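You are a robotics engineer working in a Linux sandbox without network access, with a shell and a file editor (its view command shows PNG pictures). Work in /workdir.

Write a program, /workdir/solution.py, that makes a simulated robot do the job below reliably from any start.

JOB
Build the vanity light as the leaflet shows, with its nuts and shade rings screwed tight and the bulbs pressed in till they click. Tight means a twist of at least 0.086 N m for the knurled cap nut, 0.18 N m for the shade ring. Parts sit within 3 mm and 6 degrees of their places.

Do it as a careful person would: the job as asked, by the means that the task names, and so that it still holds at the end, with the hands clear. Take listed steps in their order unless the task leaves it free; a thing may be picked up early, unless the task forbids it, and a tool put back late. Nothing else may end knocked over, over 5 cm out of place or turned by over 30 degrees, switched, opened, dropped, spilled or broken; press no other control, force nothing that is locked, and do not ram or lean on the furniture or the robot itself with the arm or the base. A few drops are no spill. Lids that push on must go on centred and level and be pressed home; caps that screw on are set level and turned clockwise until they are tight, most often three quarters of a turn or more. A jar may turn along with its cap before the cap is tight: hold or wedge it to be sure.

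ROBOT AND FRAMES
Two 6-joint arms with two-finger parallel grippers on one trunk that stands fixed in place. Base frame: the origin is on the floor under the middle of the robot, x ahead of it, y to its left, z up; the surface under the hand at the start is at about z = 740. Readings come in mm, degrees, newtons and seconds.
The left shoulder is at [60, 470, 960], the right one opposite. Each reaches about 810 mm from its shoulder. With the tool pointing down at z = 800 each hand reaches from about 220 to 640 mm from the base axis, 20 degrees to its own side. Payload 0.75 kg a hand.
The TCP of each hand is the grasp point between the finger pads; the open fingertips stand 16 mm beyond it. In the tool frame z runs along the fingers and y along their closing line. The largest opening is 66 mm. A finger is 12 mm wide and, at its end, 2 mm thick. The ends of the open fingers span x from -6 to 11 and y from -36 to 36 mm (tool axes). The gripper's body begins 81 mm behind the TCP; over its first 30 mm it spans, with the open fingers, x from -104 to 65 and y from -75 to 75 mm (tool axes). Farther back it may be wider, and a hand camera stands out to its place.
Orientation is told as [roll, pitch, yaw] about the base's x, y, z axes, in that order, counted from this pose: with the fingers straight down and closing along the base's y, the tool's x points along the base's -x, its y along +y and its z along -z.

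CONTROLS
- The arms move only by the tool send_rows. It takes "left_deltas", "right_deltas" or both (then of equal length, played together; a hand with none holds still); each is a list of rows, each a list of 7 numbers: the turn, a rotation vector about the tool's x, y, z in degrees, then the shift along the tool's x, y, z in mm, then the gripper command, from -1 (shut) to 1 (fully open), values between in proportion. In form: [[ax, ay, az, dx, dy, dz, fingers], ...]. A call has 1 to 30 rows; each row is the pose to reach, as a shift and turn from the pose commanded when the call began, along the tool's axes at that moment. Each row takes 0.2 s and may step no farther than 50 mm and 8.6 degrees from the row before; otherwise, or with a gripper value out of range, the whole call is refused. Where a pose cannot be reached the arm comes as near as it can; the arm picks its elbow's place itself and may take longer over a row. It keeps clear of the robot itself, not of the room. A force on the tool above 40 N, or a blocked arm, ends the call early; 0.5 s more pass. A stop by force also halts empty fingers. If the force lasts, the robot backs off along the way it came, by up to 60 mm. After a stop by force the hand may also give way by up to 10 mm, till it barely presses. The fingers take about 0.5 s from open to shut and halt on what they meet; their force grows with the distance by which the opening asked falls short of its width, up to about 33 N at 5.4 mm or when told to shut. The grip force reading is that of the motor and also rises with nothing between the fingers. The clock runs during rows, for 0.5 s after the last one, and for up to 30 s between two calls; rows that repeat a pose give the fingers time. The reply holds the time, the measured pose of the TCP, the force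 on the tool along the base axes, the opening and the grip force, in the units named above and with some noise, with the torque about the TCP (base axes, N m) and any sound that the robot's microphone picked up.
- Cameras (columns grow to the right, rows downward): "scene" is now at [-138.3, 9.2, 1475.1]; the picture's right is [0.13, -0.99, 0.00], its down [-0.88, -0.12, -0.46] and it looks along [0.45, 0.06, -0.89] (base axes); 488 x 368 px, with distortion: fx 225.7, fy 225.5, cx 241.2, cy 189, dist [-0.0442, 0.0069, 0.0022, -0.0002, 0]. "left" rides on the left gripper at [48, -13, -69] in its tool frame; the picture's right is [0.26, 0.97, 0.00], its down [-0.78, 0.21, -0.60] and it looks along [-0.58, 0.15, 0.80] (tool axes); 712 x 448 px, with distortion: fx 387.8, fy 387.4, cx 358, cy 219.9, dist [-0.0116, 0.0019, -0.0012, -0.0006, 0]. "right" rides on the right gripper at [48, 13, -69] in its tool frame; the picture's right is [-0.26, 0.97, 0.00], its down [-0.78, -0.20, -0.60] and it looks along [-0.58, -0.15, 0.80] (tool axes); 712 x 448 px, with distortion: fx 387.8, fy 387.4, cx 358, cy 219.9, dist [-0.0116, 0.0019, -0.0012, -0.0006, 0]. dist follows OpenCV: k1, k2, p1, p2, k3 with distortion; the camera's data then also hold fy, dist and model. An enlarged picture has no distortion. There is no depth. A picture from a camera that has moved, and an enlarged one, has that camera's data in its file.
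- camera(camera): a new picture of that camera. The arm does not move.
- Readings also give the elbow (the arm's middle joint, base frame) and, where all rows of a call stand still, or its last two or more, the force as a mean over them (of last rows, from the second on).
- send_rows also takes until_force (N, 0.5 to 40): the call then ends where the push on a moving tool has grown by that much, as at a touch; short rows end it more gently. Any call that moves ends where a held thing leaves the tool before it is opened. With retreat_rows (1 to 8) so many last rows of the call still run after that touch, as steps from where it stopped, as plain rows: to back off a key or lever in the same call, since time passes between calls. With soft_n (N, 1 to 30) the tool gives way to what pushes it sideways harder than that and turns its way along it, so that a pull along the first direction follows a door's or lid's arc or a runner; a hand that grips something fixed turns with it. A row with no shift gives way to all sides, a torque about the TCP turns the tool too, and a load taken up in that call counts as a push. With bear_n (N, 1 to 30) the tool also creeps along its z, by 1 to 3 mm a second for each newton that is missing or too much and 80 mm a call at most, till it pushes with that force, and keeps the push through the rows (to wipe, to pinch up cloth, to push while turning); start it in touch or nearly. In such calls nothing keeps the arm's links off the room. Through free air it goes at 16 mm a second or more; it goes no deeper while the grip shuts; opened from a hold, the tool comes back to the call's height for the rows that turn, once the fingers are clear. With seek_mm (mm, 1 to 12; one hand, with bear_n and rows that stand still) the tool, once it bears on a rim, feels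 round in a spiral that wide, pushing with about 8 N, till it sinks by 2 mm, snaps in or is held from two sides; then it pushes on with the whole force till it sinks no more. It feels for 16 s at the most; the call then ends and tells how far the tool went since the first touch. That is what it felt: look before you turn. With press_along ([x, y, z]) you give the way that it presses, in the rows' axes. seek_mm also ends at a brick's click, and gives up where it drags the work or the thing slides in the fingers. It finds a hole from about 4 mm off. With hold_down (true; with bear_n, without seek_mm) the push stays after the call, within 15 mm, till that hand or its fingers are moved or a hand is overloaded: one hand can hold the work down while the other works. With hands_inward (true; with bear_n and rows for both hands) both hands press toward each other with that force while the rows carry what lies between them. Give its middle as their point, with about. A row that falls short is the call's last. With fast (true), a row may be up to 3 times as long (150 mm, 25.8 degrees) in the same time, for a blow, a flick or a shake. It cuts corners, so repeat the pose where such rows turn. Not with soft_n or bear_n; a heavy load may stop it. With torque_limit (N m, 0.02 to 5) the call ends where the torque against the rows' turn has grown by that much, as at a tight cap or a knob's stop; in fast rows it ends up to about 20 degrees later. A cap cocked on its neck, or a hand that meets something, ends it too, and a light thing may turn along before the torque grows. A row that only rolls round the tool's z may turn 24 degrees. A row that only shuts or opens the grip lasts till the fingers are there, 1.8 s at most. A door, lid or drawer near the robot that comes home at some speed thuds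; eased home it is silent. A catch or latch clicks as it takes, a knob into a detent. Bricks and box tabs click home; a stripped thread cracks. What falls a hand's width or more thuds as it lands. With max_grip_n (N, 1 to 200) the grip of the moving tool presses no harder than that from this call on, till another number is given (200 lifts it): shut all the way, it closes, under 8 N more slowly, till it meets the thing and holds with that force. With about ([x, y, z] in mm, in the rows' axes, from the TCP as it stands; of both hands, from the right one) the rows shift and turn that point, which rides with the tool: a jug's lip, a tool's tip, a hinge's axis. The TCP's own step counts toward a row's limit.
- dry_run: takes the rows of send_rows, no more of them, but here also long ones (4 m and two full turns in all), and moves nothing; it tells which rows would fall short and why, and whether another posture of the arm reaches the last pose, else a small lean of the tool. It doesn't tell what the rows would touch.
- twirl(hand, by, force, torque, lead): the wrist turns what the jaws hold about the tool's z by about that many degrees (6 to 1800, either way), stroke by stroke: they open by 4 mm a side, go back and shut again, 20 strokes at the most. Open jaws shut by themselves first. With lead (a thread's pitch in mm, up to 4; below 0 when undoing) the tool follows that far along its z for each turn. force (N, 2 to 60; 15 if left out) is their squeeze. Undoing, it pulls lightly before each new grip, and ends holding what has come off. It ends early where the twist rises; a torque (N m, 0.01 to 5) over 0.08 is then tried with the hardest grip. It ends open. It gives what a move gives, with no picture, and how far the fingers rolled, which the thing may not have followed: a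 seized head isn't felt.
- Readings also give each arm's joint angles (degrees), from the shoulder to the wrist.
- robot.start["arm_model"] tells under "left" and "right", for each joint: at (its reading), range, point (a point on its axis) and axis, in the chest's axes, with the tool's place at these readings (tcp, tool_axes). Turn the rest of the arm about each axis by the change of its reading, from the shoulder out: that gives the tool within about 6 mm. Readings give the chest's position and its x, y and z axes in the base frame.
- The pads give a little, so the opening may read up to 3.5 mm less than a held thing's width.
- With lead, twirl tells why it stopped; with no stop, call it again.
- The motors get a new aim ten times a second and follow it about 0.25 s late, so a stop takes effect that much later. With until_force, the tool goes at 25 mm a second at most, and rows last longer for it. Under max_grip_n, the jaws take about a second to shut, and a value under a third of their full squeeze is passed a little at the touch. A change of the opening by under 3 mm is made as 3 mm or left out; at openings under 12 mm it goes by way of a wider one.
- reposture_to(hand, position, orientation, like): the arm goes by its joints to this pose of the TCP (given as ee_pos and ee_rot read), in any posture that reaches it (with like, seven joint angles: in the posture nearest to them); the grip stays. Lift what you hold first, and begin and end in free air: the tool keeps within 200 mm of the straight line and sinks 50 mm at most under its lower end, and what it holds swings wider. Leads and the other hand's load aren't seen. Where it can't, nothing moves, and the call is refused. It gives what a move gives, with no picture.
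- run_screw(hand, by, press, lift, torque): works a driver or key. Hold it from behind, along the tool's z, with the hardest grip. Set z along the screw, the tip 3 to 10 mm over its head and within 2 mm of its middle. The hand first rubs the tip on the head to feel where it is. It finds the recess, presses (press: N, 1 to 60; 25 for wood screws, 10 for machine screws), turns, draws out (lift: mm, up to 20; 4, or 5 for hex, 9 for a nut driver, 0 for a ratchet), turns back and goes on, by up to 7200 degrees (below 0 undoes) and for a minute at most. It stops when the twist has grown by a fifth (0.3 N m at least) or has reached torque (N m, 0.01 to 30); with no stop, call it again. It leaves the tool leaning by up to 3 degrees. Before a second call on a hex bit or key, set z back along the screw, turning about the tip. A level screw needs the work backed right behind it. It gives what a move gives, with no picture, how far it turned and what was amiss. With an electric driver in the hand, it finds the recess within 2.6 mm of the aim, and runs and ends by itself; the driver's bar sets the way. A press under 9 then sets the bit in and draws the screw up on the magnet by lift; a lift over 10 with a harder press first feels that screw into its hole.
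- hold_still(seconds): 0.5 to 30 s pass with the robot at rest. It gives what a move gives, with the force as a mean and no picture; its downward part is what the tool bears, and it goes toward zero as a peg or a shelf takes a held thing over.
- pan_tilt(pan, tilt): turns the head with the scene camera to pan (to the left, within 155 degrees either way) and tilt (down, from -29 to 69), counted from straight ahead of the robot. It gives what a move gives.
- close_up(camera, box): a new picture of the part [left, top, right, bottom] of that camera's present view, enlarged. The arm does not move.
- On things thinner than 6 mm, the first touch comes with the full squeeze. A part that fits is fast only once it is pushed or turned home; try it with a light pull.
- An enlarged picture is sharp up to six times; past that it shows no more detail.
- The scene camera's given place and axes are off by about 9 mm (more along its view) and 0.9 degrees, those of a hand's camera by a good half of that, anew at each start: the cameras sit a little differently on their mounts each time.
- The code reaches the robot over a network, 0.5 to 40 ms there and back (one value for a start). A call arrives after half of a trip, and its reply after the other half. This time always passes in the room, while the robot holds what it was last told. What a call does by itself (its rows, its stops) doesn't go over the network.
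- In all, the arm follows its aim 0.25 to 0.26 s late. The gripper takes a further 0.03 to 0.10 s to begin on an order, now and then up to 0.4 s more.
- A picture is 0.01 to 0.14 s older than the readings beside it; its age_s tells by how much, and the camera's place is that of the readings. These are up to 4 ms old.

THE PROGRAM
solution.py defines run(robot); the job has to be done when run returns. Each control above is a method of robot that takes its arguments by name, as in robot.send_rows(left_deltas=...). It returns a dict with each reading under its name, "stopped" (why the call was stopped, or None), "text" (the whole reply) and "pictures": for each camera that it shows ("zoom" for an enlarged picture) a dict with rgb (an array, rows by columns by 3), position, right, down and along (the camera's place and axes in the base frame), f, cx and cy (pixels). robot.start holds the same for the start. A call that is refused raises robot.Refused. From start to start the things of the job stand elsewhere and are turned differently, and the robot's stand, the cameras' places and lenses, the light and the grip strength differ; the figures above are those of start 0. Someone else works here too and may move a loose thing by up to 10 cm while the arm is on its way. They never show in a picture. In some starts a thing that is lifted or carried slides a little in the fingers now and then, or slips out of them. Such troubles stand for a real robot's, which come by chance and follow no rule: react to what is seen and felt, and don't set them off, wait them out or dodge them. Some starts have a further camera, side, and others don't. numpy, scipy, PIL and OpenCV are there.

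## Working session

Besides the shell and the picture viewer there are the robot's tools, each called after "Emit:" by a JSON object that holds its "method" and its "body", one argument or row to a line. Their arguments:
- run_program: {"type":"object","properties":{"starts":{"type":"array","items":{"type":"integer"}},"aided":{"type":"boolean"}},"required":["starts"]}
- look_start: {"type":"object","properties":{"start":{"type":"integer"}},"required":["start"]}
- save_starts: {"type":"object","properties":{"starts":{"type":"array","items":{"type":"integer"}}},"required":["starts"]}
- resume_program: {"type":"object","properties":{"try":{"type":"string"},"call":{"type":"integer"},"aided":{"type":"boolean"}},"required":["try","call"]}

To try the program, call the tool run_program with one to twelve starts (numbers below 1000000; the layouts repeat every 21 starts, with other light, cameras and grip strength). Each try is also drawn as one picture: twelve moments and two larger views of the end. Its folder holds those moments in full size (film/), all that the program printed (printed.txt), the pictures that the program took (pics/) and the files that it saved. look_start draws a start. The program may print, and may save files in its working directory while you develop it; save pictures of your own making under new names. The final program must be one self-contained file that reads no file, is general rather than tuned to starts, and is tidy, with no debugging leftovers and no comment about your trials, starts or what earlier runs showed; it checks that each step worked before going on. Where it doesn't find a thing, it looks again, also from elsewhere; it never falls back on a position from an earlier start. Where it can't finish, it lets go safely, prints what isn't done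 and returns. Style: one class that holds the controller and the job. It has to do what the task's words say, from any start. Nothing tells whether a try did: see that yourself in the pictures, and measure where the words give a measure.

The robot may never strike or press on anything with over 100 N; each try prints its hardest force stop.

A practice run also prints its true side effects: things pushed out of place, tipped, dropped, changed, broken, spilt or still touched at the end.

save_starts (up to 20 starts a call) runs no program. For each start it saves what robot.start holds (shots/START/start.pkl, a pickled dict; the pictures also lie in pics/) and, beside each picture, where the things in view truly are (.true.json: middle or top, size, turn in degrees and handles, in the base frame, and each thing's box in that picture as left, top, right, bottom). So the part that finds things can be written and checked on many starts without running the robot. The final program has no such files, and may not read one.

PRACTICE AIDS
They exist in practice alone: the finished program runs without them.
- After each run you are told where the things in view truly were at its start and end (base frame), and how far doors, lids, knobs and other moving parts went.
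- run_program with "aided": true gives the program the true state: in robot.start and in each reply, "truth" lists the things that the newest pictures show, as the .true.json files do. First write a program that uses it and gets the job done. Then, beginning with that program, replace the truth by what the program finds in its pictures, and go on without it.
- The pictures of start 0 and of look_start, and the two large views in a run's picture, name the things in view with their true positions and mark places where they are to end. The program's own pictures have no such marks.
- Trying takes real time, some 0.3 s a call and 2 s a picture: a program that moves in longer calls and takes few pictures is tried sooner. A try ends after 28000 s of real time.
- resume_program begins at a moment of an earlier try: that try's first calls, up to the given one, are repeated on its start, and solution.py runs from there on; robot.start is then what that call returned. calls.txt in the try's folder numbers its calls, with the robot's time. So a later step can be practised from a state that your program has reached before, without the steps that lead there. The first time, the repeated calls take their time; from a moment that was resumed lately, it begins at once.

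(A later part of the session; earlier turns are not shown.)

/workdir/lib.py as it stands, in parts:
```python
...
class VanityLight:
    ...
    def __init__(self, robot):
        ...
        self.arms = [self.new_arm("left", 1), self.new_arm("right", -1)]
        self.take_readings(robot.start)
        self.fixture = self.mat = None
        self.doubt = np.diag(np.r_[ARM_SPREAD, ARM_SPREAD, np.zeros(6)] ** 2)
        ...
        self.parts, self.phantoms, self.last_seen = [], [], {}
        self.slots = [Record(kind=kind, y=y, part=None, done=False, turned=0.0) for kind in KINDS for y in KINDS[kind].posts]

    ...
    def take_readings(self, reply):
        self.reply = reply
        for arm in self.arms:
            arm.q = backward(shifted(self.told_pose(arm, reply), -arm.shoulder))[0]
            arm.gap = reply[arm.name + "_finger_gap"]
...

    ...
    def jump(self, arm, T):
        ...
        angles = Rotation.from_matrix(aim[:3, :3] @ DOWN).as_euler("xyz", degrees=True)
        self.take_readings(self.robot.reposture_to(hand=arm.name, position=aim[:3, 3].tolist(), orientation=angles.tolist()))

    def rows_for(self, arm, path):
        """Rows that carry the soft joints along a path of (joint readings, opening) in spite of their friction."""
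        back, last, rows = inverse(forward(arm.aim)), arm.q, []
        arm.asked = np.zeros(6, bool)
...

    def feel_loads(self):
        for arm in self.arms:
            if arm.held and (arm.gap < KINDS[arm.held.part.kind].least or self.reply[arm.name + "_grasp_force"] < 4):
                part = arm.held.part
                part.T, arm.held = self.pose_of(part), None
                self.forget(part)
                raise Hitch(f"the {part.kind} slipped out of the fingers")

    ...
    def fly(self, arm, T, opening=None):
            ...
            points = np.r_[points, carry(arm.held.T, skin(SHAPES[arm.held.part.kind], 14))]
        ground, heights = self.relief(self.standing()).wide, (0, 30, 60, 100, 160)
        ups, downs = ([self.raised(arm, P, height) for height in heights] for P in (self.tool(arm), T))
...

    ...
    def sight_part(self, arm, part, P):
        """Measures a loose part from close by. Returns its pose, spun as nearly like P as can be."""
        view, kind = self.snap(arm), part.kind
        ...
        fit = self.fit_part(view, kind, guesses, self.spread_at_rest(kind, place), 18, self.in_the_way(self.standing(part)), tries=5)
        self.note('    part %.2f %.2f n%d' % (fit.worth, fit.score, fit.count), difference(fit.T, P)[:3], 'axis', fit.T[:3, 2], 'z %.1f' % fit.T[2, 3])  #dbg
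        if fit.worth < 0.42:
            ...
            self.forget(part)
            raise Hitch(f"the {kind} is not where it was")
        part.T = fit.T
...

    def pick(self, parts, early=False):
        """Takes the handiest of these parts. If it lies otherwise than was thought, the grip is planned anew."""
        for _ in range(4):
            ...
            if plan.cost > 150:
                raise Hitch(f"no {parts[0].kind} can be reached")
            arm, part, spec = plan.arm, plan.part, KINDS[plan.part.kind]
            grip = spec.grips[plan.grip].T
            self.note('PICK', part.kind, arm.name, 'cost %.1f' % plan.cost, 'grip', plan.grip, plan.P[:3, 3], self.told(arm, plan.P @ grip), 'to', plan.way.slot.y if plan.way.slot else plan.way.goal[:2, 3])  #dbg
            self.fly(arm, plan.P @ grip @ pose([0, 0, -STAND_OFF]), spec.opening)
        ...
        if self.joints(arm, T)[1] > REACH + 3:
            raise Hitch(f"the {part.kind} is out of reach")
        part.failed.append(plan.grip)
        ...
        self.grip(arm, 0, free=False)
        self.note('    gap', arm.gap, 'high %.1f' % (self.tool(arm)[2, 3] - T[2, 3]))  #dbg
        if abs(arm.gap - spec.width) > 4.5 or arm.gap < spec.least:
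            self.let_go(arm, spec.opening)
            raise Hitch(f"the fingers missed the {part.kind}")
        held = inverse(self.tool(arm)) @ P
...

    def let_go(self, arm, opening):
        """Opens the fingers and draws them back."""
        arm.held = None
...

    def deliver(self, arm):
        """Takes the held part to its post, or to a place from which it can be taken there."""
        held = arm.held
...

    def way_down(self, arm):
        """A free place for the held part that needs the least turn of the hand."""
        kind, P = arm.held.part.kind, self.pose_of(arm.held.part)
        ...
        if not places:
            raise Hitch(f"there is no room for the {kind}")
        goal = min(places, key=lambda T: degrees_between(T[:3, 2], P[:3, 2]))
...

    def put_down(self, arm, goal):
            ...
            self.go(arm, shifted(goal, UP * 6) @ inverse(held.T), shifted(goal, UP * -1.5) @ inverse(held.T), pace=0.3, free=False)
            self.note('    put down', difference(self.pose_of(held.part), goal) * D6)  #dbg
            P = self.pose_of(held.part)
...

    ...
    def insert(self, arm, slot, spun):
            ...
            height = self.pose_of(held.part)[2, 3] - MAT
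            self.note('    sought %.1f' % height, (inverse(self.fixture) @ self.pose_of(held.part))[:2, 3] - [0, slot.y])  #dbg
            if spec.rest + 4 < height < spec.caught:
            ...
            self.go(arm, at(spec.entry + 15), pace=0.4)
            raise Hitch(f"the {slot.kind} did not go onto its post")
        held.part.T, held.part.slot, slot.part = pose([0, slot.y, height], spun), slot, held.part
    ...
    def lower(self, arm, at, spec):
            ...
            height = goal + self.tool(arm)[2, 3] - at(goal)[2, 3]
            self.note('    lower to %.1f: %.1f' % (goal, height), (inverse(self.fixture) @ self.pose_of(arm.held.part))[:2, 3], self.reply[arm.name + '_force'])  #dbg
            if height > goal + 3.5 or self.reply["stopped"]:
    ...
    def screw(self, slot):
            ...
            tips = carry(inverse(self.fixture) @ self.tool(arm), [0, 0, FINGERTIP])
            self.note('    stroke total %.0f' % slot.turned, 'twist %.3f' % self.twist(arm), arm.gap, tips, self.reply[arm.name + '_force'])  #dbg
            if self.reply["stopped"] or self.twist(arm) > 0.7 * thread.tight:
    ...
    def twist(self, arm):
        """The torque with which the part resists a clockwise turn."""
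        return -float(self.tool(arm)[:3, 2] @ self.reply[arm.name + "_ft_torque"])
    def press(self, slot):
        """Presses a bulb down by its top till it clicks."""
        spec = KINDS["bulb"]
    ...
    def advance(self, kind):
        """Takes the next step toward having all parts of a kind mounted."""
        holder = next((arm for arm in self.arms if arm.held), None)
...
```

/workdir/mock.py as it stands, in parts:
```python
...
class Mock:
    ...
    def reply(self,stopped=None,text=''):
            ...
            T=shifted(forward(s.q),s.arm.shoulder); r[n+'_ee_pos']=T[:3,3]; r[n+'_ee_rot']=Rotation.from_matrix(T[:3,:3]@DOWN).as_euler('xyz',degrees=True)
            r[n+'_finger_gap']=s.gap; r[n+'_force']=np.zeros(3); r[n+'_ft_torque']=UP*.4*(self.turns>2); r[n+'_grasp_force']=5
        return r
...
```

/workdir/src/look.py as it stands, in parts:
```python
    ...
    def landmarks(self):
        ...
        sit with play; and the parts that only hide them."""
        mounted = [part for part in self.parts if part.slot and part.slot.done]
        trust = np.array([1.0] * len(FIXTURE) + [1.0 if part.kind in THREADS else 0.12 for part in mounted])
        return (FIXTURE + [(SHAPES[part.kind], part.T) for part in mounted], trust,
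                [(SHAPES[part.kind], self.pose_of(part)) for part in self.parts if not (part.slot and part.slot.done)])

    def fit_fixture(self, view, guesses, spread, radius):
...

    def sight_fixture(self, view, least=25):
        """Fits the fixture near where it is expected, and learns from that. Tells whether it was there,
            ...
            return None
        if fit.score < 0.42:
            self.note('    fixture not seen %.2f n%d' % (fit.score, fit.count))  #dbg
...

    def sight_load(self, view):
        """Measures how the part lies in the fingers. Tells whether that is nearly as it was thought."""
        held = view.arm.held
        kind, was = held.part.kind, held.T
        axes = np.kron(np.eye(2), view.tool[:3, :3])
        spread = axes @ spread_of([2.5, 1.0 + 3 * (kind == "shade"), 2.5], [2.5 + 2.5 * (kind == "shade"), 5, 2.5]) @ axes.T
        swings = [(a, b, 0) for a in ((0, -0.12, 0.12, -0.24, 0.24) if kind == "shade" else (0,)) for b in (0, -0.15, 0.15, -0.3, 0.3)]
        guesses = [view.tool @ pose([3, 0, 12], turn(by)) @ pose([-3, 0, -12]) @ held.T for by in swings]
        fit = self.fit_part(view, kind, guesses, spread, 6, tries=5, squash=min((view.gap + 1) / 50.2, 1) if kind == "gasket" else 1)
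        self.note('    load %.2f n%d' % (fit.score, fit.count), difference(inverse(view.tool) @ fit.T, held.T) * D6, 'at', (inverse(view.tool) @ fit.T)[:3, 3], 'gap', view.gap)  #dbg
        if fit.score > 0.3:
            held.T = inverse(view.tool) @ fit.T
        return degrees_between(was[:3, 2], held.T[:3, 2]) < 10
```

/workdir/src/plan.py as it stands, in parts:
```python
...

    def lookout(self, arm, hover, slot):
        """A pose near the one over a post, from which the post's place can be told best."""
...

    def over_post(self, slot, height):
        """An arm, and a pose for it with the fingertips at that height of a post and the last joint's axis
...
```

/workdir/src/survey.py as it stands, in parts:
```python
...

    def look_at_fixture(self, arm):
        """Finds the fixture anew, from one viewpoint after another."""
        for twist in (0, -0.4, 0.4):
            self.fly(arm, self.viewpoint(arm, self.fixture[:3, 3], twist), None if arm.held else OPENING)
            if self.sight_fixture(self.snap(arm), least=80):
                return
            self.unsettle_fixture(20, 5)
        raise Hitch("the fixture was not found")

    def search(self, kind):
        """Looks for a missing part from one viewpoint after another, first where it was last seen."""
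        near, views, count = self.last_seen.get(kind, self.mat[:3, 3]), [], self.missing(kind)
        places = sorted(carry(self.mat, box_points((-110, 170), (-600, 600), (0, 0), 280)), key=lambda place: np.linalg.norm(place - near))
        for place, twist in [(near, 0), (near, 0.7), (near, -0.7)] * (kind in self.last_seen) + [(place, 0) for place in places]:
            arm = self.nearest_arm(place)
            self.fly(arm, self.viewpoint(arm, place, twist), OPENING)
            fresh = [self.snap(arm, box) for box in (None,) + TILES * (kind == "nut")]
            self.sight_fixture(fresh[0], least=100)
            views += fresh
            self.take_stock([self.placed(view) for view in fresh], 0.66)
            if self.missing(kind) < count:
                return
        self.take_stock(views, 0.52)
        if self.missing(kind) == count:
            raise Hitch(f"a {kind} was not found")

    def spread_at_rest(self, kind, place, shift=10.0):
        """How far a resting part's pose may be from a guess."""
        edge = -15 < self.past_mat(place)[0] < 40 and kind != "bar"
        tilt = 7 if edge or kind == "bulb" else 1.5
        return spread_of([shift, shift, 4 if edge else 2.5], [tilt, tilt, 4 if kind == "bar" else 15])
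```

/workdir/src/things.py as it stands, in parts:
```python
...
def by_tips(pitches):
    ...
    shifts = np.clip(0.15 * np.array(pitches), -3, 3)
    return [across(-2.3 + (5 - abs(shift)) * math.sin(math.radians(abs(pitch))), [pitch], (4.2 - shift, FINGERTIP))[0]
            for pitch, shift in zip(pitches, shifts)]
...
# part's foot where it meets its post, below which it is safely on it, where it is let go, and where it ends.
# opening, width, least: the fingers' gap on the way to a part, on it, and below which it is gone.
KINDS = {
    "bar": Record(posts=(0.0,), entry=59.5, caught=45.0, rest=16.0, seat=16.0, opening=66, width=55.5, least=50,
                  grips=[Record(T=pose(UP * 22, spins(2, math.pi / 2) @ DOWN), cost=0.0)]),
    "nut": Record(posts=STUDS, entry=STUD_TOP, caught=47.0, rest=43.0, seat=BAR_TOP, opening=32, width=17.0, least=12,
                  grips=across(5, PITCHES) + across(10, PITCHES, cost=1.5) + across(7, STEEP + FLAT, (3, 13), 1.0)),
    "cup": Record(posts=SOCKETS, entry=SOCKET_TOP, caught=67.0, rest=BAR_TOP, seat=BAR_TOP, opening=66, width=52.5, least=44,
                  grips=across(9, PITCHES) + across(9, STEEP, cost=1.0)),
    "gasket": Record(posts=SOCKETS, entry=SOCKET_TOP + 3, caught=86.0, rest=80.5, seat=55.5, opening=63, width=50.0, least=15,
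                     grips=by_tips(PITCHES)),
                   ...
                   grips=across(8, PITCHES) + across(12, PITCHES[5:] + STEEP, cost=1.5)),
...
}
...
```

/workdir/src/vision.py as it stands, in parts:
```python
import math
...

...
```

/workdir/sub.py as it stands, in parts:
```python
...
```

View /workdir/m1.png

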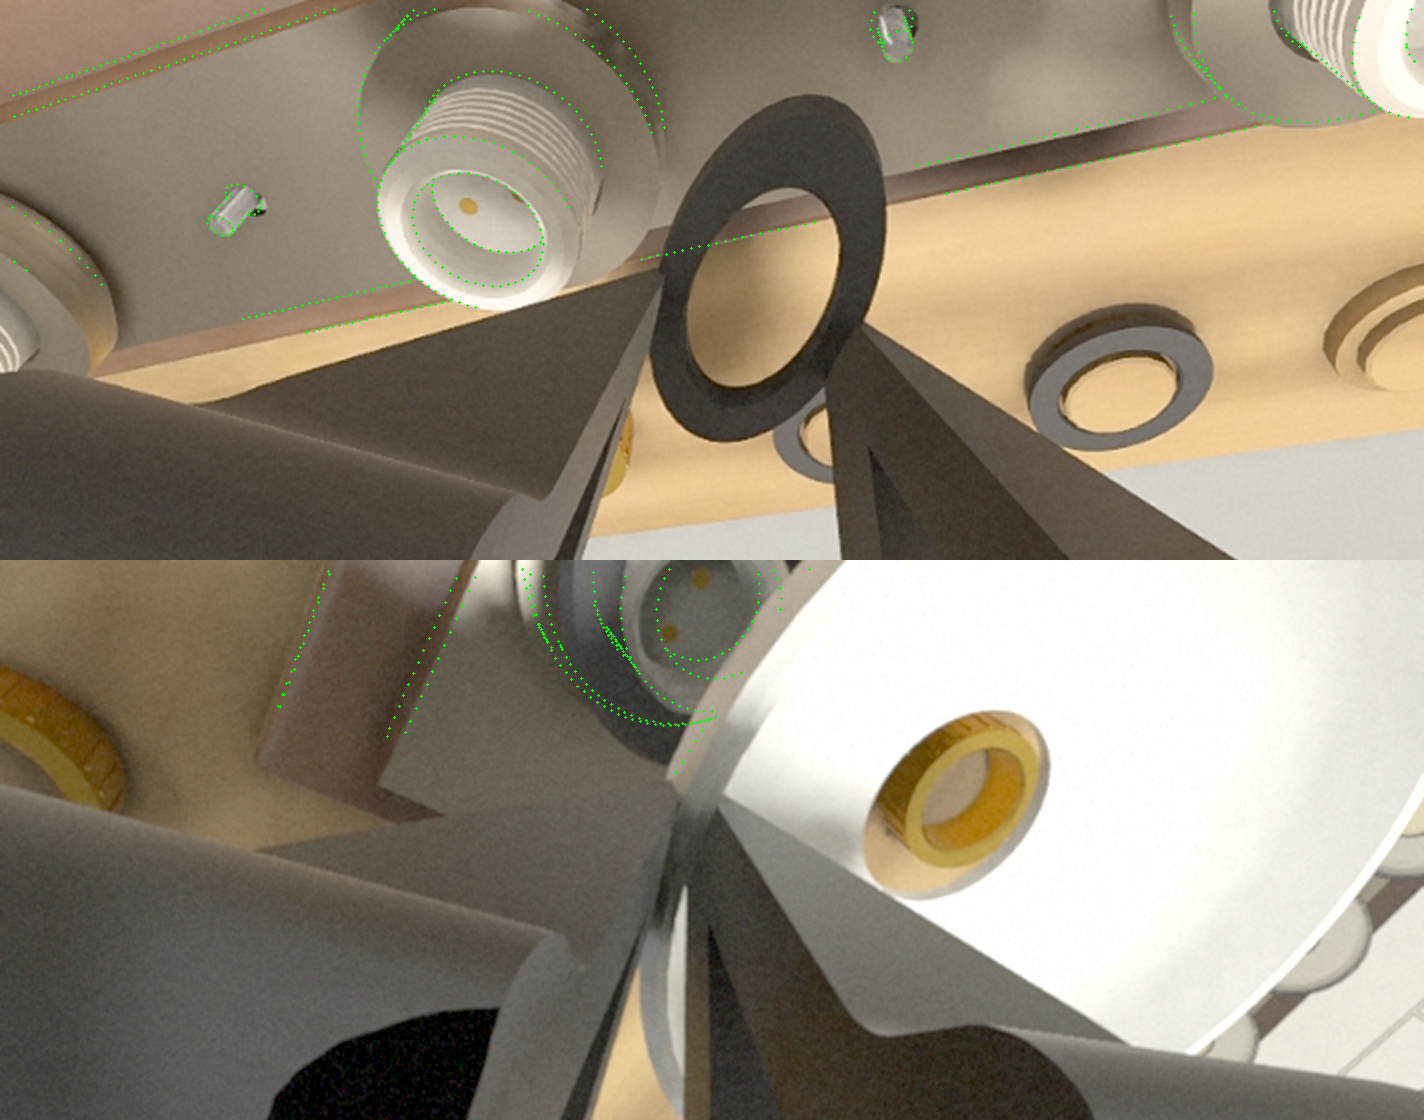

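```bash
cd /workdir && cp -r src old/src_018 && cat > src/work.py <<'E'

    # ------------------------------------------------------------ taking and putting down

    def sight_part(self, arm, part, P):
        """Measures a loose part from close by. Returns its pose, spun as nearly like P as can be."""
        view, kind = self.snap(arm), part.kind
        self.sight_fixture(view, least=120)
        place = carry(P, (BALL if kind == "bulb" else SHAPES[kind]).middle)
        guesses = [P @ pose([0, y, 0]) for y in range(-160, 161, 20)] if kind == "bar" else [P] + self.rests(kind, place, 12)
        fit = self.fit_part(view, kind, guesses, self.spread_at_rest(kind, place), 18, self.in_the_way(self.standing(part)), tries=5)
        self.note('    part %.2f %.2f n%d' % (fit.worth, fit.score, fit.count), difference(fit.T, P)[:3], 'axis', fit.T[:3, 2], 'z %.1f' % fit.T[2, 3])  #dbg
        if fit.worth < 0.42:
            self.phantoms.append((kind, place))
            self.forget(part)
            raise Hitch(f"the {kind} is not where it was")
        part.T = fit.T
        return fit.T if kind == "bar" else pose(fit.T[:3, 3], swing(P[:3, 2], fit.T[:3, 2]) @ P[:3, :3])

    def pick(self, parts, early=False):
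        """Takes the handiest of these parts. If it lies otherwise than was thought, the grip is planned anew."""
        for _ in range(4):
            plan = self.plan_pick(parts, early)
            if plan.cost > 150:
                self.forget(parts[0])
                raise Hitch(f"no {parts[0].kind} can be reached")
            arm, part, spec = plan.arm, plan.part, KINDS[plan.part.kind]
            grip = spec.grips[plan.grip].T
            self.note('PICK', part.kind, arm.name, 'cost %.1f' % plan.cost, 'grip', plan.grip, plan.P[:3, 3], self.told(arm, plan.P @ grip), 'to', plan.way.slot.y if plan.way.slot else plan.way.goal[:2, 3])  #dbg
            self.fly(arm, plan.P @ grip @ pose([0, 0, -STAND_OFF]), spec.opening)
            P, parts = self.sight_part(arm, part, plan.P), [part]
            if degrees_between(P[:3, 2], plan.P[:3, 2]) < 8 and np.linalg.norm(P[:3, 3] - plan.P[:3, 3]) < 20:
                break
        T = P @ grip
        part.failed.append(plan.grip)
        if self.joints(arm, T)[1] > REACH + 3:
            raise Hitch(f"the {part.kind} is out of reach")
        self.go(arm, T @ pose([0, 0, -32]), T, pace=0.5)
        self.settle(arm, T, [3, 0, FINGERTIP], 2.2, tries=2)
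        self.grip(arm, 0, free=False)
        if part.kind == "gasket":
            self.feel_for_gasket(arm)
        self.note('    gap', arm.gap, 'high %.1f' % (self.tool(arm)[2, 3] - T[2, 3]))  #dbg
        if not spec.gaps[0] < arm.gap < spec.gaps[1]:
            self.let_go(arm, spec.opening)
            raise Hitch(f"the fingers missed the {part.kind}")
        held = inverse(self.tool(arm)) @ P
        arm.held = Record(part=part, T=shifted(held, [0, -(held @ grip @ pose([3, 0, FINGERTIP]))[1, 3], 0]), early=early,
                          misses=0, doubted=False)
        self.go(arm, self.tool(arm, self.raised(arm, self.tool(arm), 22)), pace=0.05 if part.kind == "gasket" else 0.3)
        part.failed.pop()

    def feel_for_gasket(self, arm):
        """A gasket lies on a stand that is a little wider than itself. The fingers work their way up or down
        till their gap tells that they hold the gasket alone."""
        least, most = KINDS["gasket"].gaps
        for _ in range(6):
            if least < arm.gap < most:
                return
            self.note('    felt', arm.gap, 'z %.1f' % carry(self.tool(arm), [4, 0, FINGERTIP])[2])  #dbg
            goal = shifted(self.tool(arm), UP * (1.3 if arm.gap > least else -2.5))
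            self.grip(arm, 58)
            self.go(arm, goal, pace=0.2)
            self.grip(arm, 0, free=False)

    def let_go(self, arm, opening):
        """Opens the fingers and draws them back."""
        arm.held = None
        if arm.opening != opening:
            self.grip(arm, opening, free=False)
        back = self.tool(arm) @ pose([0, 0, -STAND_OFF])
        self.go(arm, self.tool(arm) @ pose([0, 0, -20]), self.tool(arm, self.raised(arm, back, 1)), pace=0.6)

    def deliver(self, arm):
        """Takes the held part to its post, or to a place from which it can be taken there."""
        held = arm.held
        way = self.cheapest(arm, held.part, [Record(T=inverse(held.T))], np.zeros(1), held.early)
        if way.cost > 150 or held.misses > 3:
            way = self.way_down(arm)
        self.note('DELIVER', held.part.kind, 'cost %.1f' % way.cost, way.slot.y if way.slot else way.goal[:2, 3], self.told(arm, way.goal @ inverse(held.T)))  #dbg
        if way.slot:
            self.insert(arm, way.slot, inverse(self.fixture) @ way.goal)
        else:
            self.put_down(arm, way.goal)

    def way_down(self, arm):
        """A free place for the held part that needs the least turn of the hand."""
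        kind, P = arm.held.part.kind, self.pose_of(arm.held.part)
        places = self.resting_places(kind, [arm], self.relief(self.standing()), kind == "bulb")
        if not places:
            raise Hitch(f"there is no room for the {kind}")
        goal = min(places, key=lambda T: degrees_between(T[:3, 2], P[:3, 2]))
        return Record(cost=0, slot=None, goal=pose(goal[:3, 3], swing(P[:3, 2], goal[:3, 2]) @ P[:3, :3]))

    def put_down(self, arm, goal):
        held = arm.held
        self.fly(arm, shifted(goal, UP * 25) @ inverse(held.T))
        view = self.snap(arm)
        if held.misses < 6:
            self.sight_load(view)
        self.sight_fixture(view, least=120)
        self.go(arm, shifted(goal, UP * 6) @ inverse(held.T), shifted(goal, UP * -1.5) @ inverse(held.T), pace=0.3, free=False)
        self.note('    put down', difference(self.pose_of(held.part), goal) * D6)  #dbg
        P = self.pose_of(held.part)
        held.part.T = pose([*P[:2, 3], MAT], swing(P[:3, 2], UP) @ P[:3, :3]) if goal[2, 2] > 0.8 else pose([*P[:2, 3], goal[2, 3]], goal)
        self.let_go(arm, KINDS[held.part.kind].opening)

    # ------------------------------------------------------------ mounting

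    def insert(self, arm, slot, spun):
        """Lowers the held part onto its post and lets go."""
        spec, held = KINDS[slot.kind], arm.held

        def at(height):
            return self.fixture @ pose([0, slot.y, height], spun) @ inverse(held.T)

        self.fly(arm, self.lookout(arm, at(spec.entry + 4), slot))
        view = self.snap(arm)
        self.sight_load(view)
        if not self.sight_fixture(view) and not held.doubted:
            held.doubted = True
            return self.look_at_fixture(arm)
        hover = at(spec.entry + 3.5)
        self.go(arm, pose([*hover[:2, 3], max(view.tool[2, 3] - 10, hover[2, 3] + 12)], hover), hover, pace=0.6)
        self.settle(arm, hover, held.T[:3, 3], 0.6 if slot.kind == "nut" else 1.0)
        slot.clicks = self.clicks
        height = self.lower(arm, at, spec)
        self.unsettle_fixture(0.7, 0.15)
        if height > spec.caught:
            held.misses += 1
            self.go(arm, at(spec.entry + 15), pace=0.4)
            raise Hitch(f"the {slot.kind} did not go onto its post")
        self.mount(held.part, slot, spun)
        arm.held = None
        if slot.kind == "gasket":
            self.relax(arm, 0)
            self.follow((arm, [(None, gap) for gap in np.arange(28, 54, 3.2).repeat(2)]), free=False)
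        self.let_go(arm, spec.opening)
        if spec.top:
            view = self.snap(arm)
            self.sight_fixture(view)
            fit = self.sight_post(view, slot)
            slot.done = fit.score > 0.55 and fit.height < spec.seat + 5

    def mount(self, part, slot, spun=None):
        """Notes that a part is on its post, though not yet home."""
        part.T = pose([0, slot.y, KINDS[slot.kind].rest if slot.kind != "gasket" else KINDS["gasket"].seat], spun if slot.kind == "bar" else None)
        part.slot, slot.part, slot.turned, slot.snug, slot.tries = slot, part, 0.0, False, 0

    def lower(self, arm, at, spec):
        """Lowers the held part in steps, as long as it follows, and feels for the way where it has stuck.
        Returns the height of its foot."""
        for goal in [level for level in (spec.entry - 6, spec.entry - 16) if level > spec.rest + 2] + [spec.rest - 1]:
            self.go(arm, at(goal), pace=0.25, free=False)
            height = goal + self.tool(arm)[2, 3] - at(goal)[2, 3]
            self.note('    lower to %.1f: %.1f' % (goal, height), (inverse(self.fixture) @ self.pose_of(arm.held.part))[:2, 3], self.reply[arm.name + '_force'])  #dbg
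            if height > goal + 3.5 or self.reply["stopped"]:
                break
        if height > spec.caught and (arm.held.misses or height < spec.entry):
            self.follow((arm, [(None, None)] * 3), free=False, bear_n=4, seek_mm=3, press_along=(-self.tool(arm)[2, :3]).tolist())
            height = self.pose_of(arm.held.part)[2, 3] - MAT
            self.note('    sought %.1f' % height, (inverse(self.fixture) @ self.pose_of(arm.held.part))[:2, 3])  #dbg
            if spec.rest + 4 < height < spec.caught:
                self.go(arm, shifted(self.tool(arm), UP * (spec.rest - height)), pace=0.25, free=False)
        return height

    def take_post(self, slot, height, opening, roll, pad):
        """Brings the fingers to just over a post, with the last joint at roll degrees and its axis pad mm
        beside the post's. Returns the arm, and its pose with the fingertips at that height."""
        for look in (True, False):
            arm, T = self.over_post(slot, height)
            T = self.tool(arm, np.r_[self.joints(arm, T)[0][:5], math.radians(roll)]) @ pose([-pad, 0, 0])
            if look:
                self.fly(arm, self.tool(arm, self.raised(arm, T @ pose([0, 0, -45]), 1)), opening)
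                if self.sight_fixture(self.snap(arm)) is False and slot.tries > 1:
                    slot.tries = 0
                    self.look_at_fixture(arm)
                    raise Hitch("the fixture was not where it had been")
        self.note('POST', slot.kind, slot.y, arm.name, self.told(arm, T))  #dbg
        slot.tries += 1
        return arm, T

    def push_home(self, slot):
        """Pushes down a part that may have stuck on its socket, with a finger on each side of the socket."""
        spec = KINDS[slot.kind]
        arm, T = self.take_post(slot, SOCKET_TOP + 12, 39, (0, 90, 45, -45)[slot.tries % 4], 5)
        self.go(arm, T, pace=0.4)
        self.settle(arm, T, [4, 0, FINGERTIP], 1.0)
        self.go(arm, shifted(T, UP * (spec.top - 2 - SOCKET_TOP - 12)), pace=0.15, free=False)
        height = carry(inverse(self.fixture) @ self.tool(arm), [4, 0, FINGERTIP])[2]
        self.note('    pushed to %.1f' % height, 'want', spec.top, self.reply[arm.name + '_force'])  #dbg
        self.unsettle_fixture(1, 0.3)
        self.let_go(arm, 39)
        slot.done = height < spec.top + 4.5
        if not slot.done:
            raise Hitch(f"the {slot.kind} is stuck on its socket")

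    def roll(self, arm, end, opening, step=23.9, **options):
        """Sets the grip, and then turns the last joint alone to the angle end, in steps (degrees)."""
        aim, by = arm.aim, end - math.degrees(arm.aim[5])
        angles = np.linspace(0, by, min(math.ceil(abs(by) / step), 29) + 1)[int(opening == arm.opening):]
        rows = [[0, 0, float(angle), 0, 0, 0, 2 * opening / OPENING - 1] for angle in angles]
        arm.aim, arm.opening, arm.way[5] = np.r_[aim[:5], math.radians(end)], opening, by > 0
        self.take_readings(self.robot.send_rows(**{arm.name + "_deltas": rows}, **options))

    def take_thread(self, slot, foot, roll, pad):
        """Brings open fingers down round a nut or a ring whose foot is at that height."""
        thread = THREADS[slot.kind]
        arm, T = self.take_post(slot, foot + thread.grip[0], thread.opening, roll, pad)
        self.go(arm, T @ pose([0, 0, -20]), T, pace=0.4)
        self.settle(arm, T, [0, 0, FINGERTIP], 0.8)
        return arm

    def holds_thread(self, arm, slot):
        """Whether the fingers grip the nut or ring squarely, clear of what is below it."""
        spec, thread = KINDS[slot.kind], THREADS[slot.kind]
        tips = carry(inverse(self.fixture) @ self.tool(arm), [0, 0, FINGERTIP]) - [0, slot.y, 0]
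        self.note('      grip', arm.gap, tips, 'twist %.3f' % self.twist(arm), 'turned %.0f' % slot.turned)  #dbg
        return (abs(arm.gap - thread.width) < 2 and np.linalg.norm(tips[:2]) < 7.5
                and spec.seat + 1.5 < tips[2] < slot.part.T[2, 3] + thread.grip[1])

    def leave_thread(self, arm, slot):
        self.unsettle_fixture(2, 0.5)
        self.relax(arm, THREADS[slot.kind].opening, max_grip_n=200)
        self.let_go(arm, THREADS[slot.kind].opening)

    def run_down(self, slot):
        """Turns a nut or a ring clockwise, stroke by stroke, till it meets its seat or the hand has to be set anew."""
        spec, thread = KINDS[slot.kind], THREADS[slot.kind]
        arm, strokes = self.take_thread(slot, slot.part.T[2, 3], -160, 0.8), 0
        while strokes < 12:
            self.relax(arm, 0, max_grip_n=thread.squeeze)
            if not self.holds_thread(arm, slot):
                break
            before, near = arm.q[5], slot.turned > thread.turns - 450
            self.roll(arm, 135, 0, 10.5 if near else 23.9, torque_limit=thread.stop)
            strokes, slot.tries = strokes + 1, 0
            slot.turned += max(math.degrees(arm.q[5] - before), 60)
            slot.part.T[2, 3] = np.interp(slot.turned, [0, thread.turns], [spec.rest, spec.seat])
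            if not self.holds_thread(arm, slot) or self.reply["stopped"] or self.twist(arm) > 0.6 * thread.tight:
                slot.snug = slot.turned > 0.7 * thread.turns
                break
            self.roll(arm, -160, thread.opening)
        self.leave_thread(arm, slot)
        if not strokes:
            if slot.tries > 3:
                self.forget(slot.part)
            raise Hitch(f"the fingers missed the {slot.kind} on its post")
        if slot.turned > thread.turns + 900:
            slot.snug = True
            raise Hitch(f"the {slot.kind} does not meet its seat")

    def tighten(self, slot):
        """Turns a nut or a ring on in small steps, with the hardest grip, till the torque proves it tight."""
        thread, twists = THREADS[slot.kind], [0.0]
        arm = self.take_thread(slot, slot.part.T[2, 3], -25, 3.5)
        self.relax(arm, 0, max_grip_n=200)
        while self.holds_thread(arm, slot) and len(twists) * thread.step < 50:
            slot.done = min(twists[-2:]) > 0.7 * thread.tight and np.mean(twists[-2:]) > thread.tight
            if slot.done:
                slot.part.T[2, 3] = KINDS[slot.kind].seat
                break
            self.roll(arm, math.degrees(arm.aim[5]) + thread.step, 0)
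            twists.append(self.twist(arm))
        self.leave_thread(arm, slot)
        if not slot.done:
            slot.snug = max(twists) > 0.7 * thread.tight
            raise Hitch(f"the {slot.kind} is not tight yet")

    def twist(self, arm):
        """The torque with which the part resists a clockwise turn."""
        return -float(self.tool(arm)[:3, 2] @ self.reply[arm.name + "_ft_torque"])

    def press(self, slot):
        """Presses a bulb down by its top till it clicks."""
        arm, T = self.take_post(slot, KINDS["bulb"].rest + GLOBE + 21.4, 14, 0, 5)
        hover, sunk = shifted(T, UP * 6), 0.0
        self.go(arm, hover, pace=0.4)
        self.settle(arm, hover, [4, 0, FINGERTIP], 1.0)
        for depth in (4, 8, 12, 16, 21, 27, 34):
            self.go(arm, shifted(T, UP * -depth), pace=0.2, free=False)
            sunk = T[2, 3] - self.tool(arm)[2, 3]
            self.note('    press', depth, difference(self.tool(arm), T) * D6, self.reply[arm.name + '_force'])  #dbg
            if self.clicks > slot.clicks or self.reply["stopped"] or sunk > 10:
                break
        self.unsettle_fixture(1, 0.3)
        self.let_go(arm, 14)
        self.grip(arm, OPENING)
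        fit = self.sight_post(self.snap(arm), slot)
        if self.clicks == slot.clicks and slot.tries < 3:
            if sunk > 10 and fit.score < 0.5:
                self.forget(slot.part)
            raise Hitch("the bulb did not click")
        if self.clicks == slot.clicks:
            print("A bulb was pressed three times, but no click was heard.")
        slot.part.T[2, 3], slot.done = KINDS["bulb"].seat, True

    # ------------------------------------------------------------ the job

    def finish(self, slot):
        """Takes a part that is on its post a step further home."""
        if slot.kind in THREADS:
            (self.tighten if slot.snug else self.run_down)(slot)
        else:
            (self.press if slot.kind == "bulb" else self.push_home)(slot)

    def advance(self, kind):
        """Takes the next step toward having all parts of a kind mounted."""
        holder = next((arm for arm in self.arms if arm.held), None)
        begun = next((slot for slot in self.slots if slot.part and not slot.done), None)
        if holder:
            self.deliver(holder)
        elif self.last_seen:
            self.search(*self.last_seen.popitem())
        elif begun:
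            self.finish(begun)
        elif self.perched() and kind != "bulb":
            self.pick(self.perched(), early=True)
        elif not self.loose(kind):
            self.search(kind)
        elif kind == "shade" and len(self.loose(kind)) == 3 and self.shut_in():
            self.pick(self.shut_in(), early=True)
        else:
            self.pick(self.loose(kind))

    def persist(self, done, step, *arguments):
        """Repeats a step till done() holds. It gives up after too many hitches or steps."""
        hitches = 0
        for _ in range(90):
            if done():
                return
            try:
                step(*arguments)
            except (Hitch, self.robot.Refused) as hitch:
                self.note('HITCH', hitch)  #dbg
                hitches += 1
                if hitches > 14:
                    raise
        raise Hitch("the work does not get on")

    def build(self):
        self.persist(lambda: self.parts, self.survey)
        for kind in KINDS:
            self.persist(lambda: all(slot.done for slot in self.slots if slot.kind == kind), self.advance, kind)

    def withdraw(self, arm):
        """Sets down what the hand holds, and takes the hand out of the way."""
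        if arm.held:
            arm.held.misses += 2
            self.put_down(arm, self.way_down(arm).goal)
        self.fly(arm, self.parking(arm), OPENING)
        arm.parked = True

    def work(self):
        try:
            self.build()
        except (Hitch, self.robot.Refused) as hitch:
            print(f"Stopped: {hitch}.")
        for arm in sorted(self.arms, key=lambda arm: not arm.held) if self.fixture is not None else ():
            try:
                self.persist(lambda: arm.parked and not arm.held, self.withdraw, arm)
            except (Hitch, self.robot.Refused) as hitch:
                print(f"The {arm.name} hand could not be withdrawn: {hitch}.")
        undone = [slot.kind for slot in self.slots if not slot.done]
        print("Not done: " + ", ".join(undone) + "." if undone else "The vanity light is built.")


def run(robot):
    VanityLight(robot).work()
E
python3 - <<'E'
from sub import sub
# things
sub('things','''# opening, width, least: the fingers' gap on the way to a part, on it, and below which it is gone.''','''# top: the height at which it is pushed home. opening, gaps: the fingers' gap on the way to a part, and its range on it.''')
sub('things','seat=16.0, opening=66, width=55.5, least=50,','seat=16.0, top=BAR_TOP, opening=66, gaps=(50, 60),')
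sub('things','seat=BAR_TOP, opening=32, width=17.0, least=12,','seat=BAR_TOP, top=None, opening=32, gaps=(12, 21.5),')
sub('things','seat=BAR_TOP, opening=66, width=52.5, least=44,','seat=BAR_TOP, top=55.5, opening=66, gaps=(44, 57),')
sub('things','seat=55.5, opening=63, width=50.0, least=15,','seat=55.5, top=59.5, opening=63, gaps=(15, 49.35),')
sub('things','seat=59.5, opening=20, width=3.6, least=1.0,','seat=59.5, top=64.0, opening=20, gaps=(1, 8),')
sub('things','seat=64.0, opening=59, width=44.3, least=38,','seat=64.0, top=None, opening=59, gaps=(38, 49),')
sub('things','seat=68.2, opening=58, width=44.0, least=38,','seat=68.2, top=None, opening=58, gaps=(38, 48.5),')
sub('things','across(-2.3 + (5','across(-1.5 + (5')
s=open('src/things.py').read()
a=s.index('# grip: the least and'); b=s.index('# The ranges of lightness')
s=s[:a]+'''# grip: the usual and the greatest height of the fingertips above the foot. turns: about how many degrees it takes
# to the seat, with a grip of squeeze N. stop: the growth of the torque that ends a stroke there. tight: the reading
# that proves the part tight, with the wrist's friction and a margin (N m), which is neared by step degrees.
THREADS = {"nut": Record(grip=(5.0, 11.0), opening=28, width=16.9, turns=2240, squeeze=15, stop=0.08, tight=0.18, step=5.0),
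           "ring": Record(grip=(6.0, 15.0), opening=55, width=44.1, turns=1100, squeeze=10, stop=0.14, tight=0.3, step=2.5)}
'''+s[b:]
open('src/things.py','w').write(s)
# job
sub('job','''        self.take_readings(robot.start)
''','''        self.clicks = 0
        self.take_readings(robot.start)
''')
sub('job','part=None, done=False, turned=0.0)','part=None, done=False, clicks=0)')
sub('job','''        self.reply = reply
''','''        self.reply = reply
        self.clicks += bool(re.search("heard:.*(snap|click)", reply["text"]))
''')
sub('job','''orientation=angles.tolist()))
''','''orientation=angles.tolist()))
        if not self.reply["stopped"]:
            self.take_readings(self.robot.hold_still(seconds=0.5))
        self.feel_loads()
''')
sub('job','''    def feel_loads(self):
        for arm in self.arms:
            if arm.held and (arm.gap < KINDS[arm.held.part.kind].least or self.reply[arm.name + "_grasp_force"] < 4):
                part = arm.held.part
                part.T, arm.held = self.pose_of(part), None
''','''    def holds_load(self, arm):
        return arm.gap > KINDS[arm.held.part.kind].gaps[0] and self.reply[arm.name + "_grasp_force"] > 4

    def feel_loads(self):
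        for arm in self.arms:
            if arm.held and not self.holds_load(arm):
                part = arm.held.part
                self.take_readings(self.robot.hold_still(seconds=1.0))
                if self.holds_load(arm):
                    raise Hitch(f"the {part.kind} slid in the fingers")
                part.T, arm.held = self.pose_of(part), None
''')
sub('job','''ground, heights = self.relief(self.standing()).wide, (0, 30, 60, 100, 160)''','''ground, heights = np.maximum(self.relief(self.standing()).wide, MAT + 15), (0, 30, 60, 100, 160)''')
sub('vision','import math\n','import math\nimport re\n')
# look
sub('look','''        mounted = [part for part in self.parts if part.slot and part.slot.done]
        trust = np.array([1.0] * len(FIXTURE) + [1.0 if part.kind in THREADS else 0.12 for part in mounted])
        return (FIXTURE + [(SHAPES[part.kind], part.T) for part in mounted], trust,
                [(SHAPES[part.kind], self.pose_of(part)) for part in self.parts if not (part.slot and part.slot.done)])
''','''        marks, trust, screens = list(FIXTURE), [1.0] * len(FIXTURE), []
        for part in self.parts:
            if part.slot and part.slot.done and part.kind not in ("bar", "cup"):
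                marks.append((SHAPES[part.kind], part.T))
                trust.append(1.0 if part.kind in THREADS else 0.12)
            else:
                screens.append((SHAPES[part.kind], self.pose_of(part)))
        return marks, np.array(trust), screens
''')
sub('look','if fit.score < 0.42:','if fit.score < 0.38:')
s=open('src/look.py').read()
a=s.index('    def sight_load')
s=s[:a]+'''    def sight_load(self, view):
        """Measures how the part lies in the fingers. If that is not nearly as it was thought, the way has to be planned anew."""
        held = view.arm.held
        kind, was = held.part.kind, held.T
        axes = np.kron(np.eye(2), view.tool[:3, :3])
        spread = axes @ spread_of([2.5, 1.0 + 3 * (kind == "shade"), 2.5], [2.5 + 2.5 * (kind == "shade"), 5, 2.5]) @ axes.T
        rolls, squash = np.arange(-2, 3) * 0.12 if kind == "shade" else (0,), min((view.gap + 1) / 50.2, 1) if kind == "gasket" else 1
        fits = []
        for swings, slack in ((2, 6), (7, 14)):
            guesses = [view.tool @ pose([3, 0, 12], turn([a, 0.15 * b, 0])) @ pose([-3, 0, -12]) @ was
                       for a in rolls for b in range(-swings, swings + 1)]
            fits.append(self.fit_part(view, kind, guesses, spread, slack, tries=5, squash=squash))
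            if fits[-1].score > 0.55:
                break
        fit = max(fits, key=lambda fit: fit.score)
        self.note('    load %.2f n%d' % (fit.score, fit.count), difference(inverse(view.tool) @ fit.T, held.T) * D6, 'at', (inverse(view.tool) @ fit.T)[:3, 3], 'gap', view.gap)  #dbg
        if fit.score > 0.35:
            held.T = inverse(view.tool) @ fit.T
        if fit.score <= 0.35 or degrees_between(was[:3, 2], held.T[:3, 2]) > 10:
            held.misses += 1
            raise Hitch(f"the {kind} lies otherwise in the fingers")

    def sight_post(self, view, slot):
        """The best fit of a slot's part to its post, and its height there. A gasket may hang on the socket's edge."""
        spec = KINDS[slot.kind]
        guesses = [pose([0, slot.y, z]) for z in np.arange(spec.seat, spec.entry + 1, 5)]
        if slot.kind == "gasket":
            guesses += [pose([0, slot.y, 72], turn(0.47 * R[:, 0])) for R in spins(2, np.arange(8) * math.pi / 4)]
        fit = self.fit_part(view, slot.kind, [self.fixture @ T for T in guesses], spread_of([1, 1, 4], [3, 3, 1]), 2,
                            self.in_the_way(self.standing(slot.part)))
        fit.height = fit.T[2, 3] - MAT
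        self.note('    seat %.2f %.2f n%d' % (fit.worth, fit.score, fit.count), (inverse(self.fixture) @ fit.T)[:3, 3] - [0, slot.y, 0], 'tilt %.1f' % degrees_between(fit.T[:3, 2], UP), 'want', spec.seat)  #dbg
        return fit
'''
open('src/look.py','w').write(s)
# plan
s=open('src/plan.py').read()
a=s.index('    def lookout'); b=s.index('    def over_post')
s=s[:a]+'''    def blur(self, arm, T, point):
        """How far off a point of the fixture may be after a look from the tool pose T."""
        marks, trust, _ = self.landmarks()
        screens = [(SHAPES[part.kind], self.pose_of(part)) for part in self.standing() if not part.slot or part.kind in ("bar", "cup")]
        screens += [(solid, T) for solid in finger_screens(arm.gap)]
        if arm.held:
            screens.append((SHAPES[arm.held.part.kind], T @ arm.held.T))
        view = Record(**{**vars(arm.lens), "T": T @ arm.mount})
        edges = edges_of(view, [(shape, self.fixture @ P) for shape, P in marks], screens, 10)
        rows = normal_rows(view, edges, point)
        doubt = np.linalg.inv(rows.T * trust[edges.owner] @ rows / 8 + np.linalg.inv(spread_of(2, 0.5)))
        return math.sqrt(doubt[0, 0] + doubt[1, 1])

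    def lookout(self, arm, hover, slot):
        """A pose near the one over a post, from which the post's place can be told best."""
        post, ground = carry(self.fixture, [0, slot.y, KINDS[slot.kind].entry]), self.relief(self.standing())
        sideways = [np.zeros(3)] + [spins(2, k * math.pi / 4)[:, 0] * way for way in (45, 90) for k in range(8)]
        best = (np.inf, shifted(hover, UP * 30))
        for shift in [side + UP * rise for side in sideways for rise in (25, 55)]:
            way = np.array([shifted(hover, shift * [t, t, 1]) for t in (1, 0.5, 0)])
            cost = self.effort(arm, way[:, None], arm.gap, ground)[0] / 30 + np.linalg.norm(shift) / 250
            if cost < best[0] and overlap(ground.tight, way @ arm.held.T, skin(SHAPES[slot.kind], 12)).max() < -10:
                best = min(best, (cost + self.blur(arm, way[0], post), way[0]), key=lambda pair: pair[0])
        return best[1]

'''+s[b:]
open('src/plan.py','w').write(s)
# survey
s=open('src/survey.py').read()
a=s.index('    def look_at_fixture'); b=s.index('    def spread_at_rest')
s=s[:a]+'''    def look_at_fixture(self, arm):
        """Looks for the fixture from above, where it is expected and then all round, from one viewpoint after another."""
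        points = [self.viewpoint(arm, carry(self.fixture, [0, y, 0]), twist) for y in (-140, 0, 140) for twist in (0, -0.6, 0.6)]
        for T in sorted(points, key=lambda T: self.blur(arm, T, self.fixture[:3, 3]))[:4]:
            self.fly(arm, T, None if arm.held else OPENING)
            view = self.snap(arm)
            if self.sight_fixture(view, least=80, score=0.5):
                return
            guesses = [moved(self.fixture, [x, y, 0, 0, 0, yaw]) for x in (-70, 0, 70) for y in (-70, 0, 70) for yaw in np.arange(-3, 4) * 0.07]
            fit = self.fit_fixture(view, guesses, spread_of([25, 25, 5], [2, 2, 4]), 60)
            if fit and fit.score > 0.5 and fit.count > 120:
                return self.calibrate(view, fit)
        raise Hitch("the fixture was not found")

    def search(self, kind, near=None):
        """Looks for a missing part from one viewpoint after another, first near where it was last seen."""
        views, count = [], self.missing(kind)
        places = carry(self.mat, box_points((-110, 170), (-600, 600), (0, 0), 280))
        stops = [(place, 0) for place in sorted(places, key=lambda place: np.linalg.norm(place - (self.mat[:3, 3] if near is None else near)))]
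        for place, twist in ([] if near is None else [(near, 0), (near, 0.7), (near, -0.7)]) + stops:
            arm = self.nearest_arm(place)
            self.note('SEARCH', kind, place, twist)  #dbg
            self.fly(arm, self.viewpoint(arm, place, twist), OPENING)
            fresh = [self.snap(arm, box) for box in (None,) + TILES * (kind == "nut")]
            self.sight_fixture(fresh[0], least=100)
            views += fresh
            self.take_stock([self.placed(view) for view in fresh], 0.66)
            for slot in self.slots:
                if slot.kind == kind and not slot.part and self.missing(kind) == count and self.is_due(kind):
                    if max(self.sight_post(view, slot).worth for view in fresh) > 0.66:
                        self.parts.append(Record(kind=kind, T=None, slot=None, failed=[]))
                        self.mount(self.parts[-1], slot)
            if self.missing(kind) < count:
                return
        self.take_stock(views, 0.52)
        if self.missing(kind) == count:
            raise Hitch(f"a {kind} was not found")

    def is_due(self, kind):
        return kind == next(slot.kind for slot in self.slots if not slot.done)

'''+s[b:]
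open('src/survey.py','w').write(s)
sub('look','def sight_fixture(self, view, least=25):','def sight_fixture(self, view, least=25, score=0.38):')
sub('look','if fit.score < 0.38:','if fit.score < score:')
E
python3 build.py lib; cat mock.py; grep -n "\.width\|\.least" src/*.py | cut -c1-140
```

```text
"""dev: kinematic mock (no vision): python3 mock.py layouts..."""
from pl1 import *
class Mock:
    class Refused(Exception): pass
    def __init__(self,job):
        self.job=job; self.t=0; self.width=0; self.turns=0; self.calls=0; self.worst=[]; self.pics=0
        self.a={a.name:Record(q=a.q.copy(),aim=a.q.copy(),gap=66.,arm=a) for a in job.arms}
    def reply(self,stopped=None,text=''):
        r={'stopped':stopped,'text':text,'time_s':self.t}; self.calls+=1
        for n,s in self.a.items():
            T=shifted(forward(s.q),s.arm.shoulder); r[n+'_ee_pos']=T[:3,3]; r[n+'_ee_rot']=Rotation.from_matrix(T[:3,:3]@DOWN).as_euler('xyz',degrees=True)
            r[n+'_finger_gap']=s.gap; r[n+'_force']=np.zeros(3); r[n+'_ft_torque']=UP*.4*(self.turns>2); r[n+'_grasp_force']=5
        return r
    def move(self,s,T,ground=None):
        q,d=backward(T)
        if d>604: print('   FAR',d)
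        if ground is not None:
            if abs(q-s.aim).max()>.6: print('   JUMP',np.degrees(q-s.aim).round(),np.degrees(q).round(),self.job.doing)
            if (abs(np.degrees(q))>[180,106,175,178,125,178]).any() or q[4]<.1: print('   LIMIT',np.degrees(q).round(),self.job.doing)
            for t in (.25,.5,.75,1):
                P=shifted(forward(s.q+(q-s.aim)*t),s.arm.shoulder); h=s.arm.held
                self.worst.append((max(overlap(ground.tight,P,BODY)+5,overlap(ground.tight,P,finger_points(s.gap)) if self.job.doing[0]=='fly' else -99,overlap(ground.tight,P@h.T,skin(SHAPES[h.part.kind],8))-3 if h and self.job.doing[0]=='fly' else -99),self.job.doing,round(self.t)))
        s.aim=q; lo,hi=friction(q); s.q=np.clip(s.q,q-hi,q-lo)
    def send_rows(self,fast=False,torque_limit=None,**k):
        ground=self.job.relief(self.job.standing())
        for n,s in self.a.items():
            if n+'_deltas' not in k: continue
            rows=np.array(k[n+'_deltas'],float); assert len(rows)<=30 and abs(rows[:,6]).max()<=1
            R=np.vstack([np.zeros(7),rows]); tr=Rotation.from_rotvec(R[:,:3],degrees=True); da=np.degrees((tr[:-1].inv()*tr[1:]).magnitude()); ds=np.linalg.norm(np.diff(R[:,3:6],axis=0),axis=1)
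            pure=(abs(R[:,[0,1,3,4,5]]).max()==0)
            if ds.max()>50*(3 if fast else 1) or da.max()>(24 if pure else 25.8 if fast else 8.6): print('   REFUSED',ds.max(),da.max(),self.job.doing)
            T0=forward(s.aim)
            for r in rows:
                self.move(s,T0@pose(r[3:6],turn(np.radians(r[:3]))),ground); want=(r[6]+1)*33
                g=max(want,self.width) if want<s.gap else want
                if abs(g-s.gap)>5 and len(rows)<3: self.t+=.5
                s.gap=g
        self.t+=.2*len(rows)+.55
        if torque_limit:
            self.turns+=1
            if self.turns>2:
                for s in self.a.values(): s.aim=s.q.copy()
                return self.reply('torque')
        return self.reply(text='click')
    def hold_still(self,seconds): self.t+=seconds; return self.reply()
    def reposture_to(self,hand,position,orientation):
        s=self.a[hand]; self.move(s,pose(np.array(position)-s.arm.shoulder,Rotation.from_euler('xyz',orientation,degrees=True).as_matrix()@DOWN)); self.t+=2
        return self.reply()
class M(VanityLight):
    doing=('',)
    def snap(self,arm,box=None):
        self.robot.pics+=1; return self.placed(Record(**vars(arm.lens),arm=arm,gap=arm.gap,q=arm.q))
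    def sight_fixture(self,view,least=25): return True
    def fit_part(self,view,kind,guesses,*a,**k): return Record(T=guesses[0],worth=.9,score=.9,count=99)
    def pick(self,parts,early=False):
        self.robot.width=KINDS[parts[0].kind].width; self.doing=('pick',parts[0].kind); super().pick(parts,early)
    def screw(self,slot): self.robot.turns=0; self.robot.width=KINDS[slot.kind].width; self.doing=('screw',slot.kind); super().screw(slot)
    def press(self,slot): self.robot.width=0; self.doing=('press',); super().press(slot)
    def deliver(self,arm): self.doing=('deliver',arm.held.part.kind); super().deliver(arm)
    def fly(self,*a,**k):
        d=self.doing; self.doing=('fly',)+d
        try: super().fly(*a,**k)
        finally: self.doing=d
    def check_seat(self,arm,slot,height): self.snap(arm); slot.part.T=pose([0,slot.y,height],slot.part.T if slot.kind=='bar' else None)
    def prove(self,*a): pass
    def told(self,*a): return ''
    def note(self,*a):
        if a[0]=='HITCH' or VERB: print('  ',round(self.robot.t),*a)
VERB='-v' in sys.argv
if __name__=='__main__':
  for s in map(int,[a for a in sys.argv[1:] if a!='-v']):
    job=make(s,np.random.default_rng(s)); job.__class__=M; job.robot=Mock(job); t=time.time()
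    if len(job.parts)<18:
        for k in ('ring','bulb'):
            while job.missing(k): job.parts.append(Record(kind=k,T=pose(carry(job.mat,[90,-20,0])) if k=='ring' else lying(k,carry(job.mat,[-100+100*job.missing(k),570,-9]),s),slot=None,failed=[]))
    for a,y in zip(job.arms,(200,-80)): job.jump(a,pose([235,y,1100],DOWN))
    try: job.build()
    except Hitch as h: print('FAILED',h)
    W={}
    for w,d,tt in job.robot.worst:
        if w>W.get(d,(-1,))[0]: W[d]=(round(float(w)),tt)
    print(s,'robot s %.0f calls %d pics %d real %.0f'%(job.robot.t,job.robot.calls,job.robot.pics,time.time()-t),W)
src/work.py:218:        return (abs(arm.gap - thread.width) < 2 and np.linalg.norm(tips[:2]) < 7.5
```

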